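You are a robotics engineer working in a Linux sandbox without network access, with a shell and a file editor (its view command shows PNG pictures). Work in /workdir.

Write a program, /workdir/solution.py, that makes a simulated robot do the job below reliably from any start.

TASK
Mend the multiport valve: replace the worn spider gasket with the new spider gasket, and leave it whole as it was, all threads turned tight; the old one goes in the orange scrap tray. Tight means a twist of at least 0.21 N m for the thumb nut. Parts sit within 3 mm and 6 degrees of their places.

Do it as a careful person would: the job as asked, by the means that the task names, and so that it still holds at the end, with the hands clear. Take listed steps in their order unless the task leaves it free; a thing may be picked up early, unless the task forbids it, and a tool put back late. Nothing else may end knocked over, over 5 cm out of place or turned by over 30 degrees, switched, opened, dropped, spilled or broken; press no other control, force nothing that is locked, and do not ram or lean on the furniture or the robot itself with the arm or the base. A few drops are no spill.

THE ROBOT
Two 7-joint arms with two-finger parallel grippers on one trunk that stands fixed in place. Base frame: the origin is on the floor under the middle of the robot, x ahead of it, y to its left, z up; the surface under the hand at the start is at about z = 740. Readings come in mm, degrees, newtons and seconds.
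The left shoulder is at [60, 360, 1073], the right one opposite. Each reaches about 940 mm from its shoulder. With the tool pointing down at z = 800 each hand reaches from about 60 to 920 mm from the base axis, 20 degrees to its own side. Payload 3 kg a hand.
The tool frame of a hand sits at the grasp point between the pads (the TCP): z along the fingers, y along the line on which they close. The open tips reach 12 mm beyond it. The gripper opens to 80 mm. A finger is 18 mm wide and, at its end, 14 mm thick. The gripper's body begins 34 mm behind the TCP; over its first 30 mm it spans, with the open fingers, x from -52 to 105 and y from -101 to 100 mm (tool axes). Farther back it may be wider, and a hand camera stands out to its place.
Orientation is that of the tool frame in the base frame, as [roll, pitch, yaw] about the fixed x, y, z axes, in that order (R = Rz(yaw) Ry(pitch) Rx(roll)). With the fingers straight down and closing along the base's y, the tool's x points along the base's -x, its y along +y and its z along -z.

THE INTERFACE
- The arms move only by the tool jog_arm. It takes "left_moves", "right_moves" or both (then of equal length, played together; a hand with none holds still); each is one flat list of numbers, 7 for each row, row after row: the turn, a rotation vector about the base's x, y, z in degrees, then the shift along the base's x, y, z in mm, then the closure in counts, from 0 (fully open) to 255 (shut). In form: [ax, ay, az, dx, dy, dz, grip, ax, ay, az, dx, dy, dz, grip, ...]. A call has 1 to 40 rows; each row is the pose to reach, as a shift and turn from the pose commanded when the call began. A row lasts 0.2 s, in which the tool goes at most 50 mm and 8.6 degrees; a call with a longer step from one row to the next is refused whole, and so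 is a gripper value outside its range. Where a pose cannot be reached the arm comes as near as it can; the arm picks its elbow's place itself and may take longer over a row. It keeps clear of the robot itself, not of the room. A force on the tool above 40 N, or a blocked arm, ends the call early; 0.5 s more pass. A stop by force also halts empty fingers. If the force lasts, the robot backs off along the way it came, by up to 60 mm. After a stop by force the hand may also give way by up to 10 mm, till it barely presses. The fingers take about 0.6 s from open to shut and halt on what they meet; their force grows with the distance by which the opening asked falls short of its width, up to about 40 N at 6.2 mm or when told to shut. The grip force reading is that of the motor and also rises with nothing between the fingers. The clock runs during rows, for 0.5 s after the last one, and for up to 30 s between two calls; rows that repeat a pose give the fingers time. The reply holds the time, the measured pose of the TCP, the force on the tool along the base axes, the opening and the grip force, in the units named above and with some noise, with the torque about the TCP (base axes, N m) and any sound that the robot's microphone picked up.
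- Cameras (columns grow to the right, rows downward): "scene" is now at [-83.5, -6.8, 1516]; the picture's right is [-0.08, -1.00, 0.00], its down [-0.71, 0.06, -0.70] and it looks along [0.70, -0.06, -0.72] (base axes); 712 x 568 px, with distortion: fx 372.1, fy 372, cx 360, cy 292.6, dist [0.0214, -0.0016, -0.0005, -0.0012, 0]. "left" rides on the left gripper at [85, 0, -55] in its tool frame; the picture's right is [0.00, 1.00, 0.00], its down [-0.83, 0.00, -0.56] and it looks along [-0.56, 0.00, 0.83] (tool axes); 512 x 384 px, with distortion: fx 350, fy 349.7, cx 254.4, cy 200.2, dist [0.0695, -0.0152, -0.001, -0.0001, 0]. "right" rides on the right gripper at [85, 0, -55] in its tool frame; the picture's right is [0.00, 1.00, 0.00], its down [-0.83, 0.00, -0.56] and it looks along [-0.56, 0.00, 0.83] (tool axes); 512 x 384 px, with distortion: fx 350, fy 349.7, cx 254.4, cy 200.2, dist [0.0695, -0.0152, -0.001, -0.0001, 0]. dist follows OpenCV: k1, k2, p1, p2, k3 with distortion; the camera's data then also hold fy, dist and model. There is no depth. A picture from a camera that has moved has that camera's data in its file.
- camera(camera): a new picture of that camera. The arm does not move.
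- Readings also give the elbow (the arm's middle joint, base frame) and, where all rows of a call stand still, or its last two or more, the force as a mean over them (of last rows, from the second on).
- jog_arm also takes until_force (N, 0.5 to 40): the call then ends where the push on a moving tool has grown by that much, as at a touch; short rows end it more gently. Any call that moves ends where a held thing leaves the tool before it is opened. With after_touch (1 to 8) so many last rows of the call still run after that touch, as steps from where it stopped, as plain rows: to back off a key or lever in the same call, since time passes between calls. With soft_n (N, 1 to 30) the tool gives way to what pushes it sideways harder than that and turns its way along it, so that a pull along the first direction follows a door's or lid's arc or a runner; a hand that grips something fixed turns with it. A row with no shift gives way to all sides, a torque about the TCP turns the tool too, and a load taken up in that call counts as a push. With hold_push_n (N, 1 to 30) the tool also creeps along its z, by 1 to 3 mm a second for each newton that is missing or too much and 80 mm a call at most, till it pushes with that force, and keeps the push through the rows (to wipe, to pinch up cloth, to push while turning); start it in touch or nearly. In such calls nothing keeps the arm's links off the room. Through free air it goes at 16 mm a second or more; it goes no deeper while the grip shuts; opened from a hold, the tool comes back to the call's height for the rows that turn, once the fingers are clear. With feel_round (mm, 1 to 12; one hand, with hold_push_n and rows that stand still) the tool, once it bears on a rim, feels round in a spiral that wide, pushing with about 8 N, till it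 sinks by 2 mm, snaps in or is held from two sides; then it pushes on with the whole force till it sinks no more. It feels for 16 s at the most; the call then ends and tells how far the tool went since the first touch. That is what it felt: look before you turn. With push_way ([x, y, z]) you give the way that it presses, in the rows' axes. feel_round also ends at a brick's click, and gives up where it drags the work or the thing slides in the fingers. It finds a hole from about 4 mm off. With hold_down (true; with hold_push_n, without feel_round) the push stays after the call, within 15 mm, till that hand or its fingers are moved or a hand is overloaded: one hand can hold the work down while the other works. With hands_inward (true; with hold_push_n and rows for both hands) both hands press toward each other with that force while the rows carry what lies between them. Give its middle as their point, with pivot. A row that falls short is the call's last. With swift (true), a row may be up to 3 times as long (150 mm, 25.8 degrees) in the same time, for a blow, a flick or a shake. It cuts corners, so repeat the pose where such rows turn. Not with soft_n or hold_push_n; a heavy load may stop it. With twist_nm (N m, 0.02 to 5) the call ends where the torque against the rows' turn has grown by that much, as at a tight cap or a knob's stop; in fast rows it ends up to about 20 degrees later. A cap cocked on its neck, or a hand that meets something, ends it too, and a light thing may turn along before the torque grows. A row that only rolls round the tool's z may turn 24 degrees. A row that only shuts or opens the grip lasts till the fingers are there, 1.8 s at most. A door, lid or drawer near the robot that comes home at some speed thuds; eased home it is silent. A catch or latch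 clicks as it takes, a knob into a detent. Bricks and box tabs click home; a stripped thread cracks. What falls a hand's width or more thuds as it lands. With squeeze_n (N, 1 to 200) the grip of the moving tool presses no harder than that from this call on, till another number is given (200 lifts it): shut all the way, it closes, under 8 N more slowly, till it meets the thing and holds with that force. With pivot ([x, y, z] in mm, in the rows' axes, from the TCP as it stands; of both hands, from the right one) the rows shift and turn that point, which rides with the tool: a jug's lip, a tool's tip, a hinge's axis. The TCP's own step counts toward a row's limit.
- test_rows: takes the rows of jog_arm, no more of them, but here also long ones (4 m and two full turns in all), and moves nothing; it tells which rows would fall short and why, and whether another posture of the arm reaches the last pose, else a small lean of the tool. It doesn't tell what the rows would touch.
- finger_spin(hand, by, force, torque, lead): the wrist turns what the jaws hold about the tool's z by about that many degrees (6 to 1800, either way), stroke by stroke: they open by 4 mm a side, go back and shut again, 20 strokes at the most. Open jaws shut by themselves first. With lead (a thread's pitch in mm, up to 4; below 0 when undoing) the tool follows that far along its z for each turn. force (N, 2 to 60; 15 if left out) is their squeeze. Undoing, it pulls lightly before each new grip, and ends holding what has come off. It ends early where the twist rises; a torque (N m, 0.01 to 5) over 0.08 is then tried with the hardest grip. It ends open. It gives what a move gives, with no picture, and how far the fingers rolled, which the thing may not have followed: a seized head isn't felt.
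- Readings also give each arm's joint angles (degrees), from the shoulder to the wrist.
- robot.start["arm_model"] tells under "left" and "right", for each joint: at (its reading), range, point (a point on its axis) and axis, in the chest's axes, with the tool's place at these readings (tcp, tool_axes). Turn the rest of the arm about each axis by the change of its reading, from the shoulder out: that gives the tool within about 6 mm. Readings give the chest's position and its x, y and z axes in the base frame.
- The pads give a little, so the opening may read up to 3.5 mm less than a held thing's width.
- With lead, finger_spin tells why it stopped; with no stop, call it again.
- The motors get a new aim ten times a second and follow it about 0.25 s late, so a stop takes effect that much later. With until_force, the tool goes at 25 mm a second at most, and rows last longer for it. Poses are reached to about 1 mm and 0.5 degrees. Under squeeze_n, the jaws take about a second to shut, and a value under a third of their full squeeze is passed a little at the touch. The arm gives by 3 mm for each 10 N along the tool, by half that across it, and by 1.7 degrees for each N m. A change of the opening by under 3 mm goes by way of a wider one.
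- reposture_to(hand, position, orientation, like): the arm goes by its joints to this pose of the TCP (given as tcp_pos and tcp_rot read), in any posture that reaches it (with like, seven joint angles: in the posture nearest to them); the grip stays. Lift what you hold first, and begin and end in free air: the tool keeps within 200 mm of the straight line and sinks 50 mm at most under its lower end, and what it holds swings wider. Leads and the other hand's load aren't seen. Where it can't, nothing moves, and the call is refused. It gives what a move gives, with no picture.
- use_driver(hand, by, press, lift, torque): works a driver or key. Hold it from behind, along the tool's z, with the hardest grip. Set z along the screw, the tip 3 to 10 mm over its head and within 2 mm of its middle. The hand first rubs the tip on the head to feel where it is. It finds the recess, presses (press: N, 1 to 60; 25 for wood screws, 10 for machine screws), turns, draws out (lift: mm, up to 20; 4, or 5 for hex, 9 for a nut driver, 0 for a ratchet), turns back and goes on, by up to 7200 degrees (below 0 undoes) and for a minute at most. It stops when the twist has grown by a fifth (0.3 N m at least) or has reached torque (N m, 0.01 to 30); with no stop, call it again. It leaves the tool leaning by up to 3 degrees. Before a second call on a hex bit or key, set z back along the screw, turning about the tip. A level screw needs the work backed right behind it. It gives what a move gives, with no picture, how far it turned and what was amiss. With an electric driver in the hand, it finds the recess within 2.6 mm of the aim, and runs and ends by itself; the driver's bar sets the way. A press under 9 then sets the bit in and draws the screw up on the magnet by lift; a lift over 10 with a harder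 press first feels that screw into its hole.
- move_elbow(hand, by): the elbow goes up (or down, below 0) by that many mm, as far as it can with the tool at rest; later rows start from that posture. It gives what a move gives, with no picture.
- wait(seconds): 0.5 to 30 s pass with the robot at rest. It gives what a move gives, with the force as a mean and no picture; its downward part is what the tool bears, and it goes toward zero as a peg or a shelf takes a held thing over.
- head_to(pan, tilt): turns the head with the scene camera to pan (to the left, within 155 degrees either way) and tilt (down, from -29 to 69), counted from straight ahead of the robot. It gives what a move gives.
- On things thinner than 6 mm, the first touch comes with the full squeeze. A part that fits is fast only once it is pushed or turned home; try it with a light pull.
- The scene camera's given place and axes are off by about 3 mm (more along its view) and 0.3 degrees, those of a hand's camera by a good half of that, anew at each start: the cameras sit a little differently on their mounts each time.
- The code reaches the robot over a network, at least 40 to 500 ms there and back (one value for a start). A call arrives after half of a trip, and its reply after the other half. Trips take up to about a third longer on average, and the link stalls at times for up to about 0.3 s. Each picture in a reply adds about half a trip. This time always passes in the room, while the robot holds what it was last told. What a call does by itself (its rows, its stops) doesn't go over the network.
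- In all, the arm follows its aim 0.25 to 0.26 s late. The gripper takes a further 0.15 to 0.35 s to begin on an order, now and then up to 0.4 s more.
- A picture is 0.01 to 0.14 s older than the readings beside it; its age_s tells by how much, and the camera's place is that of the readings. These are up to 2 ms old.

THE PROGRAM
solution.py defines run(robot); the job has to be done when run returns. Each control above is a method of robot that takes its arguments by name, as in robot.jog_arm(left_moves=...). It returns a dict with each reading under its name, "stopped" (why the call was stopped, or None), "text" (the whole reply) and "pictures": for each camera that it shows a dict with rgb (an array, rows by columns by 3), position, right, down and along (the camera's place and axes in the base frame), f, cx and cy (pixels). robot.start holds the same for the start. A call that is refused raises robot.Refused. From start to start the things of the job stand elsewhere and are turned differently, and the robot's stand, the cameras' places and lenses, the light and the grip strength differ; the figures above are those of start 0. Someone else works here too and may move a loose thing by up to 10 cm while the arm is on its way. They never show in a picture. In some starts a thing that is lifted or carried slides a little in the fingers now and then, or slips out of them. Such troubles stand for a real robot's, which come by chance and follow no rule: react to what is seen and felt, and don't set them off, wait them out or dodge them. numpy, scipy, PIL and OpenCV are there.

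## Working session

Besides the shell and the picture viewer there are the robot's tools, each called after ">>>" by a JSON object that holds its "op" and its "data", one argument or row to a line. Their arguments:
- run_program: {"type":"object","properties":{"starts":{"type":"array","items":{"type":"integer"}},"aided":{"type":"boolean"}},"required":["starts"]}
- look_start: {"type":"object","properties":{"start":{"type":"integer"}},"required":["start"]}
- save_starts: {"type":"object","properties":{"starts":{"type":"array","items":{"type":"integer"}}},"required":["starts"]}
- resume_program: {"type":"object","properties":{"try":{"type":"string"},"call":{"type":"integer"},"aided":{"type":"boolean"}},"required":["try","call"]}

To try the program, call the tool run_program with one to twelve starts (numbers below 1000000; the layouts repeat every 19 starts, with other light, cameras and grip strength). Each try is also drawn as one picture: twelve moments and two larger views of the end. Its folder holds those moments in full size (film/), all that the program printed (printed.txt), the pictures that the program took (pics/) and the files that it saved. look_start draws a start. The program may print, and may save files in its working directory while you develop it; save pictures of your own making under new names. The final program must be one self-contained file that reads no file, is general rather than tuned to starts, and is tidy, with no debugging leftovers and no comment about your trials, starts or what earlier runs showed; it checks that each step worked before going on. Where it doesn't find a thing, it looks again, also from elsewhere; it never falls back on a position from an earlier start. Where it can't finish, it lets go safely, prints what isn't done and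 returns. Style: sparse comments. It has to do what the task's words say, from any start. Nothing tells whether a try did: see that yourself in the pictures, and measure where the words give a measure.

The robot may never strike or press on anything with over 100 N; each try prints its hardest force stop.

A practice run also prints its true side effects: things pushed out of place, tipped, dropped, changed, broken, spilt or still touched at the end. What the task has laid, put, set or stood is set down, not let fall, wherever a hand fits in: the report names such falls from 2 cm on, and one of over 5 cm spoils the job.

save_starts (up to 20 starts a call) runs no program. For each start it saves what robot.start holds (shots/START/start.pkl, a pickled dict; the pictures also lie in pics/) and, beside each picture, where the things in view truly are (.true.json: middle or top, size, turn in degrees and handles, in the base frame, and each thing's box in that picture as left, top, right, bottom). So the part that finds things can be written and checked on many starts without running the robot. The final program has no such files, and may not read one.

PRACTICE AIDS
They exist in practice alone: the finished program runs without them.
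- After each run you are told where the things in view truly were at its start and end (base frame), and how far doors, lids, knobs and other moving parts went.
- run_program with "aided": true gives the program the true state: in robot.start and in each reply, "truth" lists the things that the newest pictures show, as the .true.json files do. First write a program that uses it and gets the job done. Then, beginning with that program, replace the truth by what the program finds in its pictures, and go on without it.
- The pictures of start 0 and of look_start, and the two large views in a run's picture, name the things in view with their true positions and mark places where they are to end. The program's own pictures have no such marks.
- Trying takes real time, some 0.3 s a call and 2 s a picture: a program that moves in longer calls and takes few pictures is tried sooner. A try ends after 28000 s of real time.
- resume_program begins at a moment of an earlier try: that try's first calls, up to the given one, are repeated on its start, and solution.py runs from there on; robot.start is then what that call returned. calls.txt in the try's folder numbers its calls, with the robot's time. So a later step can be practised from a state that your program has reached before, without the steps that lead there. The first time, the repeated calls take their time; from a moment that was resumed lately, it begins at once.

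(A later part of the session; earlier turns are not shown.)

```bash
cd /workdir && cat src/e_job.py
```

```text
# ---------------------------------------------------------------- the bench

class Bench:
    """What stands where, and how to look and move among it."""

    def __init__(self, robot):
        self.robot = robot
        self.left, self.right = Arm(robot, 'left'), Arm(robot, 'right')
        self.out = None
        self.scene_mount = np.zeros(6)
        self.valve, self.table = None, 740.0
        self.places = self.room = None
        self.fixtures, self.things = np.array([(0, 0, 5000, self.table)]), []

    def posts(self, but=None, wander=0.0):
        """All that may be in the way; what is loose is widened by wander."""
        held = (self.left.load, self.right.load, but)
        return np.vstack([self.fixtures] + [placed(t.posts, t.pose) + (0, 0, 0 if t.fitted else wander, 0)
                                            for t in self.things if t not in held])

    def travel(self, arm, T, jaws=None, steady=False):
        """Up, across and down to a tool pose, over all that is in between."""
        if self.out not in (None, arm):
            self.withdraw(self.out)
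        self.out = arm
        start, end = np.array([*arm.p, arm.yaw, arm.lean]), np.hstack(arm.aim(T))
        way = [start, end]
        if flat(end - start) > 15 or flat((end - start)[3:]) > 12:
            if abs(end[3] - start[3]) > 40 and min(start[4], end[4]) < -15:
                inner = (start + end)[:2] / 2 - arm.shoulder[:2]
                inner = arm.shoulder[:2] + inner * min(1, 700 / flat(inner))
                way[1:1] = [np.array([*inner, 0, yaw, 0]) for yaw in (start[3], end[3])]
            height = self.headroom(arm, way)
            way = [np.array([x, y, max(z, height), yaw, lean]) for x, y, z, yaw, lean in way] + [end]
        rows = []
        for i, (last, point) in enumerate(zip([start] + way, way)):
            if np.abs(point - last).max() > 1e-6:
                rows = arm.leg(rows, point[:3], *point[3:], jaws if i else None, 30 if arm.load else 45, rest=1)
        if not arm.play(arm.leg(rows, jaws=jaws) if steady or not rows else rows):
            raise Mishap(f'the {arm.side} hand has met something on its way')

    def headroom(self, arm, way):
        """The height at which the hand and its load clear everything along a way."""
        posts, bulk, height = self.posts(wander=100), arm.bulk, 0
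        for a, b in zip(way, way[1:]):
            for x, y, _, yaw, lean in np.linspace(a, b, 30):
                points = apply(tool_at((x, y, 0), yaw, lean), bulk)
                height = max(height, 15 + (posts[:, 3] - points[:, 2:])[beside(points, posts) < 20].max())
        return height

    def withdraw(self, arm):
        self.out = arm
        self.travel(arm, tool_at((310, 540 * arm.sign, 1020)), None if arm.load else 80)
        self.out = None

    def scenes(self):
        for pan, tilt in ((0, 48), (25, 48), (-25, 48), (0, 60)):
            self.robot.head_to(pan=pan, tilt=tilt)
            yield View(self.robot.camera(camera='scene')['pictures']['scene'], self.scene_mount)

    def look(self, arm, target, distance=230, turn=0.0):
        """A hand picture of a point, from the nearest clear place that the arm reaches."""
        places = [arm.viewpoint(target, distance + more, arm.bearing(target) + turn, lean)
                  for more in (0, 40, 80, 130) for lean in (0, 12, 24)]
        places = [T for T in places if arm.spare(T) > 3 and clearance(apply(T, arm.bulk), self.posts()) > 20]
        if not places:
            return None
        self.travel(arm, places[0], None if arm.load else 80, steady=True)
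        return arm.snap()

    def is_other(self, thing, pose):
        return any(type(t) is type(thing) and t is not thing and apart(t.pose, pose) < 20 for t in self.things)

    def spot(self, view, thing, guess):
        """The thing's pose in a view, as near to guess as may be, or None."""
        x, y, z = guess[:3, 3]
        for level in (z, self.table) if z > self.table + 6 else (self.table,):
            found = search(view, thing.outline, pose_at((x, y, level)), 130, range(0, thing.symmetry, 6), count=4)
            found = [fit([view], thing.outline, pose, thing.slack) for pose, _ in found]
            found = [pose for pose, share in found if share > thing.sure and not self.is_other(thing, pose)]
            if found:
                return min(found, key=lambda pose: apart(pose, guess))
        return None

    def glimpses(self, view, thing, level, count):
        """Where the scene camera may show the thing."""
        found = search(view, thing.outline, pose_at((750, 0, level)), 650, range(0, thing.symmetry, 9), 2.5, count)
        return [pose for pose, _ in found if not self.is_other(thing, pose)]

    def leads(self, arm, thing):
        """Places to look for a thing, the likeliest first."""
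        last = thing.pose
        yield last
        yield from (pose_at(polar(130, angle)) @ last for angle in range(0, 360, 90))
        self.withdraw(arm)
        for view in self.scenes():
            yield from self.glimpses(view, thing, self.table, 4)

    def locate(self, arm, thing, leads=None):
        """Finds a thing with the hand camera; gives the view that shows it."""
        for guess in leads or self.leads(arm, thing):
            for _ in range(3):
                view = self.look(arm, apply(guess, (0, 0, 15)))
                pose = view and self.spot(view, thing, guess)
                if pose is None:
                    break
                if apart(pose, guess) < 35:
                    thing.pose = pose
                    return view
                guess = pose
        raise Mishap(f'the {thing.name} is not found')

    def tour(self, arm, pose, stops):
        """Pictures of the valve from several sides."""
        views = [self.look(arm, apply(pose, (0, 0, height)), distance, -arm.sign * turn)
                 for height, distance, turn in stops]
        return [view for view in views if view]

    def calibrate(self, arm, views, pose, slack):
        """Fits the valve and the place of the hand's camera together."""
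        pose, share = fit(views, VALVE, pose, slack, mounts=[arm.mount]) if views else (pose, 0)
        if share < 0.55:
            raise Mishap('the valve is not seen clearly')
        return pose

    def touch(self, arm, p):
        """The height of the top near p, felt with the shut fingers."""
        self.travel(arm, tool_at(p + UP * 22, arm.bearing(p)), 0, steady=True)
        if arm.go(p + UP * 4, step=1, until_force=4):
            raise Mishap('the fingers feel nothing where they should')
        height = arm.p[2] - 12
        arm.go(p + UP * 25)
        return height

    def survey(self):
        """Finds the valve and what stands round it; gives the arm that is nearer and the scene."""
        self.fixtures[0, 3] += 200
        for arm in (self.left, self.right):
            self.withdraw(arm)
        self.fixtures[0, 3] = self.table
        for scene in self.scenes():
            [(rough, score)] = search(scene, VALVE, pose_at((750, 0, self.table)), 650, range(0, 360, 8), 3)
            if score > 0.4:
                break
        else:
            raise Mishap('the valve is not found')
        ground = self.fixtures
        [(leaflet, score)] = search(scene, LEAFLET, pose_at(rough[:3, 3] + (200, 0, 0)), 300, range(-40, 41, 4), 4)
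        leaflet, _ = fit([scene], LEAFLET, leaflet, (8, 8, 0.5, 0.01, 0.01, 5), reaches=(5, 3, 2.5))
        standing = placed(LEAFLET_POSTS, leaflet) if score > 0.35 else np.zeros((0, 4))
        self.fixtures = np.vstack([ground, standing, placed([(0, 0, 120, 165)], rough)])

        near = self.left if rough[1, 3] > 0 else self.right
        views = self.tour(near, rough, [(110, 280, -40)])
        if not views:
            raise Mishap('the valve is out of reach')
        [(pose, _)] = search(views[0], VALVE, rough, 50, range(-12, 13, 3))
        pose, _ = fit(views, VALVE, pose, (5, 5, 10, 0.01, 0.01, 3))
        views += self.tour(near, pose, [(150, 150, turn) for turn in (-90, 180, 90, 0)])
        pose = self.calibrate(near, views, pose, (5, 5, 8, 0.01, 0.01, 3))
        pose[2, 3] = self.touch(near, apply(pose, polar(STUD_CIRCLE, 125 * near.sign, NUT_TOP))) - NUT_TOP
        pose = self.calibrate(near, views, pose, (5, 5, 0.1, 0.01, 0.01, 3))
        if near is self.left:
            views = self.tour(self.right, pose, [(110, 240, -35), (110, 300, 0), (110, 240, 35)])
            self.calibrate(self.right, views, pose, (0.01,) * 6)

        self.valve, self.table = pose, pose[2, 3]
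        shift = pose[:3, 3] - rough[:3, 3]
        self.scene_mount[:3] = scene.given[:3, :3].T @ shift
        ground[0, 3] = self.table
        self.fixtures = np.vstack([ground, placed(standing, pose_at(shift)), placed(BODY_POSTS, pose)])
        self.chart(scene)
        return near, scene

    def chart(self, scene, half=900, cell=5):
        """Notes the bare places on the table and how much room there is round each."""
        centre = self.valve[:3, 3]
        warm, seen = scene.overhead('warm', centre, half, cell)
        red, _ = scene.overhead('red', centre, half, cell)
        x, y = np.meshgrid(*[np.arange(-half, half + 1, cell)] * 2)
        ring = seen & (np.abs(np.hypot(x, y) - 150) < 8) & (x < 0)
        bare = seen & (warm > 0.5 * np.median(warm[ring])) & (red < np.median(red[ring]) + 0.15)
        _, patches = cv2.connectedComponents(bare.astype(np.uint8))
        top = np.argwhere(np.isin(patches, patches[ring & bare]))[:, ::-1].astype(np.int32)
        top = cv2.fillConvexPoly(np.zeros(bare.shape, np.uint8), cv2.convexHull(top), 1)
        room = cv2.distanceTransform(bare & cv2.erode(top, np.ones((13, 13))), cv2.DIST_L2, 5) * cell
        self.places = (np.dstack([x, y, 0 * x]) + centre)[::2, ::2][room[::2, ::2] > 25]
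        ticks = np.arange(-half, half + 1, cell)
        self.room = RegularGridInterpolator((ticks + centre[0], ticks + centre[1]), room.T.astype(float), bounds_error=False,
                                            fill_value=0)

    def berth(self, arm, part, places, taken, margin):
        """The first of the places where the part and the hand have room, as a pose and a footprint."""
        footprint = part.posts + [(0, 0, 22, 0)]
        grip = part.grip if part is arm.load else tool_at(*part.grips[0])
        for turn in part.parked:
            turn, free = pose_at(0, yaw_of(self.valve) + turn), places
            for x, y, r, _ in placed(footprint, turn):
                points = free + (x, y, 0)
                free = free[np.minimum(self.room(points[:, :2]), beside(points, taken).min(1)) > r + margin]
            for place in free[:300]:
                merit, pose = self.stance(arm, part, pose_at(place) @ turn, grip, ease=10)
                if merit > 0:
                    return pose, placed(footprint, pose)
        return None, None

    def vacancy(self, arm, part, coming):
        """A bare place on the table for the part that leaves room for the parts to come."""
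        reach = np.linalg.norm((self.places - arm.shoulder)[:, :2], axis=1)
        cost = np.linalg.norm(self.places - self.valve[:3, 3], axis=1) + 3 * np.maximum(reach - 700, 0)
        places = self.places[[i for i in np.argsort(cost) if reach[i] < 785]]
        queue = sorted([part] + coming, key=lambda other: -other.size)
        for wanted in (queue, [other for other in queue if other.size >= part.size], [part]):
            for most in (35, 22, 10):
                taken, plan = self.posts()[1:], {}
                for other in wanted:
                    berths = (self.berth(arm, other, places, taken, margin) for margin in (35, 22, 10) if margin <= most)
                    plan[other], footprint = next((b for b in berths if b[0] is not None), (None, None))
                    if footprint is None:
                        break
                    taken = np.vstack([taken, footprint])
                else:
                    return plan[part]
        raise Mishap(f'there is no room for the {part.name}')

    def stance(self, arm, part, pose, grip, ease=0.0):
        """Of a part's equal poses, the one that the hand takes best with this grip, and its merit."""
        others = self.posts(but=part)
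        around = others[beside(pose[None, :3, 3], others)[0] > 0]
        options = []
        for turn in range(0, 360, part.symmetry):
            P = pose @ pose_at(0, turn)
            T = P @ grip
            p, yaw, lean = arm.aim(T)
            handy = arm.bearing(p) - (180 * arm.sign if lean < -15 else 0)
            low, high = arm.yaw_range(p)
            least = min(arm.spare(T) - 1.5, yaw - low, high - yaw) - ease
            if least > 0:
                least = min(least, clearance(apply(T, fingers(part.jaws)), around) - 3 - ease,
                            clearance(apply(T, HAND), np.vstack([others, placed(part.posts, P)])) - 3 - ease)
            options.append((least if least <= 0 else 100 + min(least, 10) - abs(yaw - handy) / 15, P))
        return max(options, key=lambda option: option[0])

    def choose_grip(self, arm, part, goal=None):
        """The best grip on a part where it lies, which must also serve at the goal."""
        options = []
        for place, yaw in part.grips:
            for lean in part.leans:
                grip = tool_at(place, yaw, lean)
                merit, pose = self.stance(arm, part, part.pose, grip)
                if goal is not None:
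                    merit = min(merit, self.stance(arm, part, goal, grip)[0])
                options.append((merit - abs(lean) if merit > 0 else merit, pose, grip))
        merit, pose, grip = max(options, key=lambda option: option[0])
        if merit <= 0:
            raise Mishap(f'the hand cannot get at the {part.name}')
        part.pose, part.grip = pose, grip


# ---------------------------------------------------------------- the job

class Job(Bench):
    FREE_TURN = 2250
    TWIST = 0.38

    def reach_for(self, arm, part, goal=None):
        """Brings the open fingers round a part, after a last look from close by if it lies loose."""
        view = None if part.fitted else self.locate(arm, part)
        self.choose_grip(arm, part, goal)
        above = part.height + 22 - part.grip[2, 3]
        self.travel(arm, raised(part.pose @ part.grip, above), part.jaws, steady=True)
        if view:
            close = arm.snap()
            pose, share = fit([close], part.outline, part.pose, part.slack)
            if share < 0.45 or apart(pose, part.pose) > 3:
                raise Mishap(f'the {part.name} is no longer where it was')
            part.pose, _ = fit([view, close], part.outline, part.pose, part.slack)
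        T = part.pose @ part.grip
        arm.settle(raised(T, above))
        arm.go(T[:3, 3], step=4, until_force=5)
        if arm.p[2] > T[2, 3] + 2.5:
            raise Mishap(f'the fingers have landed on something at the {part.name}')

    def shut(self, arm, part):
        arm.go(jaws=0)
        if abs(arm.opening - part.width) > 2.5:
            raise Mishap(f'the fingers have missed the {part.name}')

    def pick(self, arm, part, goal=None):
        self.reach_for(arm, part, goal)
        self.shut(arm, part)
        if isinstance(part, Nut) and part.fitted:
            self.unscrew(arm, part)
        top = arm.p + UP * (part.entry + 8 if part.fitted else 20)
        arm.load, part.fitted = part, False
        if not arm.go(top, step=5, until_force=15) and not arm.go(top, step=3, soft_n=2):
            raise Mishap(f'the {part.name} is stuck')

    def regard(self, arm):
        """Sees how the load sits in the fingers now."""
        part, view = arm.load, arm.snap()
        best, most = None, 0.4
        for x, z, tip in ((0, 0, 0), (5, 0, 0), (-5, 0, 0), (0, 6, 0), (0, -6, 0), (0, 0, 7), (0, 0, -7)):
            start = view.tool @ nudge([x, 0, z, 0, tip, 0]) @ inv(part.grip)
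            pose, share = fit([view], part.outline_held, start, part.slide, view.tool, reaches=(20, 12, 7, 4, 2.5, 2.5))
            if share > most + 0.05:
                best, most = pose, share
        if best is not None:
            part.grip = inv(best) @ view.tool

    def hover(self, arm, goal, above, look=True):
        """Holds the load level and true over goal; gives the tool pose that has it there."""
        part = arm.load
        _, goal = self.stance(arm, part, goal, part.grip)
        self.travel(arm, raised(goal @ part.grip, above + 10))
        if look:
            self.regard(arm)
        arm.settle(raised(goal @ part.grip, above))
        return goal @ part.grip

    def release(self, arm):
        part, arm.load = arm.load, None
        part.pose = arm.tool @ inv(part.grip)
        arm.go(jaws=part.jaws)

    def back_off(self, arm, part):
        arm.go(arm.p + UP * (part.height + 22 - part.grip[2, 3]), step=10)

    def set_down(self, arm, goal):
        part = arm.load
        T = self.hover(arm, goal, 50)
        rows = arm.leg(arm.leg([], T[:3, 3] + UP * 10, step=5), T[:3, 3] - UP * 10, step=2)
        touched = not arm.play(rows, until_force=3.5)
        if not touched or arm.p[2] > T[2, 3] + 6:
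            raise Mishap(f'the {part.name} has not come down where it should')
        self.release(arm)
        part.pose = pose_at((*part.pose[:2, 3], goal[2, 3]), yaw_of(part.pose))
        self.back_off(arm, part)

    def park(self, arm, part):
        coming = [t for t in self.things if t.fitted and not isinstance(t, Gasket)]
        self.set_down(arm, self.vacancy(arm, part, coming))

    def scrap(self, arm, part):
        self.locate(arm, self.tray)
        self.set_down(arm, pose_at(apply(self.tray.pose, UP * self.tray.floor), yaw_of(self.valve)))
        self.locate(arm, part, [part.pose])
        if np.abs((inv(self.tray.pose) @ part.pose)[:2, 3]).max() > 25:
            raise Mishap(f'the {part.name} is not in the tray')

    def sink(self, arm, part, T):
        """Lowers the load toward tool pose T, feeling for the way in; tells whether it got there."""
        for _ in range(3):
            arm.go(np.append(arm.p[:2], T[2, 3] - 3), step=2, until_force=5)
            gap = arm.p[2] - T[2, 3]
            if gap < part.play:
                return True
            arm.go(rest=2, hold_push_n=9, feel_round=4, push_way=[0, 0, -1])
            if arm.p[2] - T[2, 3] > gap - 1.5:
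                return False
        return arm.p[2] - T[2, 3] < part.play

    def seat(self, arm, part):
        for _ in range(3):
            plain = not isinstance(part, Gasket)
            if not plain:
                self.hover(arm, pose_at((-20, 200 * arm.sign, 0)) @ part.seat, 60)
            T = self.hover(arm, part.seat, part.entry + 4, look=plain)
            if self.sink(arm, part, T):
                break
            arm.go(np.append(arm.p[:2], T[2, 3] + part.entry + 8), step=5)
        else:
            raise Mishap(f'the {part.name} does not go home')
        self.release(arm)
        part.pose, part.fitted = part.seat, True
        if isinstance(part, Nut):
            self.screw(arm, part)
        self.back_off(arm, part)

    def swing(self, arm):
        """The yaws between which the hand can turn a nut from where it stands."""
        if abs(arm.lean) < 15:
            return arm.yaw_range(arm.p)
        back = arm.bearing(arm.p) - 180 * arm.sign
        posts = self.posts()
        yaws = [yaw for yaw in back + arm.sign * np.arange(-33, 46, 2)
                if clearance(apply(tool_at(arm.p, yaw, arm.lean), HAND), posts) > 3]
        return min(yaws), max(yaws)

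    def stroke(self, arm, nut, p, yaw):
        """Rows that let go of a nut, go back to yaw and take hold of it again."""
        rows = arm.leg(arm.leg([], jaws=nut.jaws), p, yaw, turn=23 if abs(arm.lean) < 1 else 16)
        return arm.leg(rows, jaws=0)

    def unscrew(self, arm, nut):
        p, _, arm_lean = arm.aim(nut.pose @ nut.grip)
        low, high = self.swing(arm)
        upright = abs(arm_lean) < 15
        turned, options = 0.0, {} if upright else {'swift': True}
        arm.go(lean=arm_lean)
        while turned < 2 * self.FREE_TURN:
            turned += high - low
            top = p + UP * (high - low) / 360 * nut.pitch
            rows = arm.leg(self.stroke(arm, nut, p, low), top, high, turn=23 if upright else 16)
            if not arm.play(rows, **options) or abs(arm.opening - nut.width) > 2.5:
                raise Mishap(f'the {nut.name} does not turn')
            if turned > self.FREE_TURN:
                if arm.go(top + UP * 4, step=1, until_force=5):
                    return
                arm.go(top)
        raise Mishap(f'the {nut.name} does not come free')

    def screw(self, arm, nut):
        """Turns a nut down until it twice stands the twist from a fresh grip."""
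        self.choose_grip(arm, nut)
        p, _, lean = arm.aim(nut.pose @ nut.grip)
        if abs(lean - arm.lean) > 15:
            self.back_off(arm, nut)
            self.reach_for(arm, nut)
        arm.go(p, lean=lean)
        arm.settle(tool_at(p, arm.yaw, lean))
        low, high = self.swing(arm)
        upright = abs(lean) < 15
        turned, stops = 0.0, 0
        while stops < 3:
            if turned > 1.6 * self.FREE_TURN:
                raise Mishap(f'the {nut.name} does not get tight')
            arm.play(self.stroke(arm, nut, p, high), **({} if upright else {'swift': True}))
            if abs(arm.opening - nut.width) > 2.5:
                raise Mishap(f'the fingers have missed the {nut.name}')
            end = max(low, high - 40) if stops else low
            pace = 2 if stops else 8 if not upright else 23 if turned < 1500 else 12
            down = p - UP * (high - end) / 360 * nut.pitch
            stopped = not arm.go(down, end, lean, turn=pace, twist_nm=self.TWIST)
            turned += high - arm.yaw
            stops = stops + 1 if stopped else 0
        arm.go(jaws=nut.jaws)

    def recover(self, arm, part):
        """Gets the hand clear after a mishap, with the part set down if it is still held."""
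        if arm.load and arm.opening < 0.5 * part.width:
            arm.load = None
            part.pose = pose_at((*(arm.tool @ inv(part.grip))[:2, 3], self.table))
        if arm.load:
            arm.go(arm.p + UP * 30, step=10)
            self.park(arm, part)
        else:
            arm.go(jaws=part.jaws)
            arm.go(arm.p + UP * 30, step=10)

    def transfer(self, arm, part, place, goal=None):
        for attempts_left in range(5, -1, -1):
            try:
                self.pick(arm, part, goal)
                return place(arm, part)
            except Mishap as mishap:
                print(f'Trouble: {mishap}.')
                self.recover(arm, part)
                if not attempts_left:
                    raise

    def prepare(self):
        self.main, scene = self.survey()

        def fitted(kind, name, place=(0, 0, 0)):
            return kind(name, self.valve @ pose_at(place + UP * kind.level))

        self.handle, self.cover = fitted(Handle, 'handle'), fitted(Cover, 'cover')
        self.rotor, self.worn = fitted(Rotor, 'rotor'), fitted(Gasket, 'worn gasket')
        self.nuts = [fitted(Nut, f'thumb nut {i + 1}', polar(STUD_CIRCLE, a)) for i, a in enumerate(NUT_ANGLES)]
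        self.handle.pose = self.handle.seat @ nudge([0, 0, 0.3, 0, -3, 0])
        self.things = [self.handle, *self.nuts, self.cover, self.rotor, self.worn]
        self.tray, self.new = Tray('scrap tray'), Gasket('new gasket')
        self.tray.pose = self.glimpses(scene, self.tray, self.table, 1)[0]
        self.things.append(self.tray)
        self.locate(self.right, self.new, self.glimpses(scene, self.new, self.table + 20, 6))
        self.new.seat = self.worn.seat
        self.fixtures = np.vstack([self.fixtures, placed(BOARD_POSTS, self.new.pose)])
        self.things.append(self.new)

    def work(self):
        self.prepare()
        for part in (self.handle, *self.nuts, self.cover, self.rotor):
            self.transfer(self.main, part, self.park)
        self.transfer(self.left, self.worn, self.scrap)
        self.transfer(self.right, self.new, self.seat, self.new.seat)
        for part in (self.rotor, self.cover, *self.nuts, self.handle):
            self.transfer(self.main, part, self.seat, part.seat)
        self.look(self.main, apply(self.valve, (0, 0, 110)))
        self.withdraw(self.main)


def run(robot):
    job = Job(robot)
    try:
        job.work()
    except Mishap as mishap:
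        print(f'Not done: {mishap}.')
```

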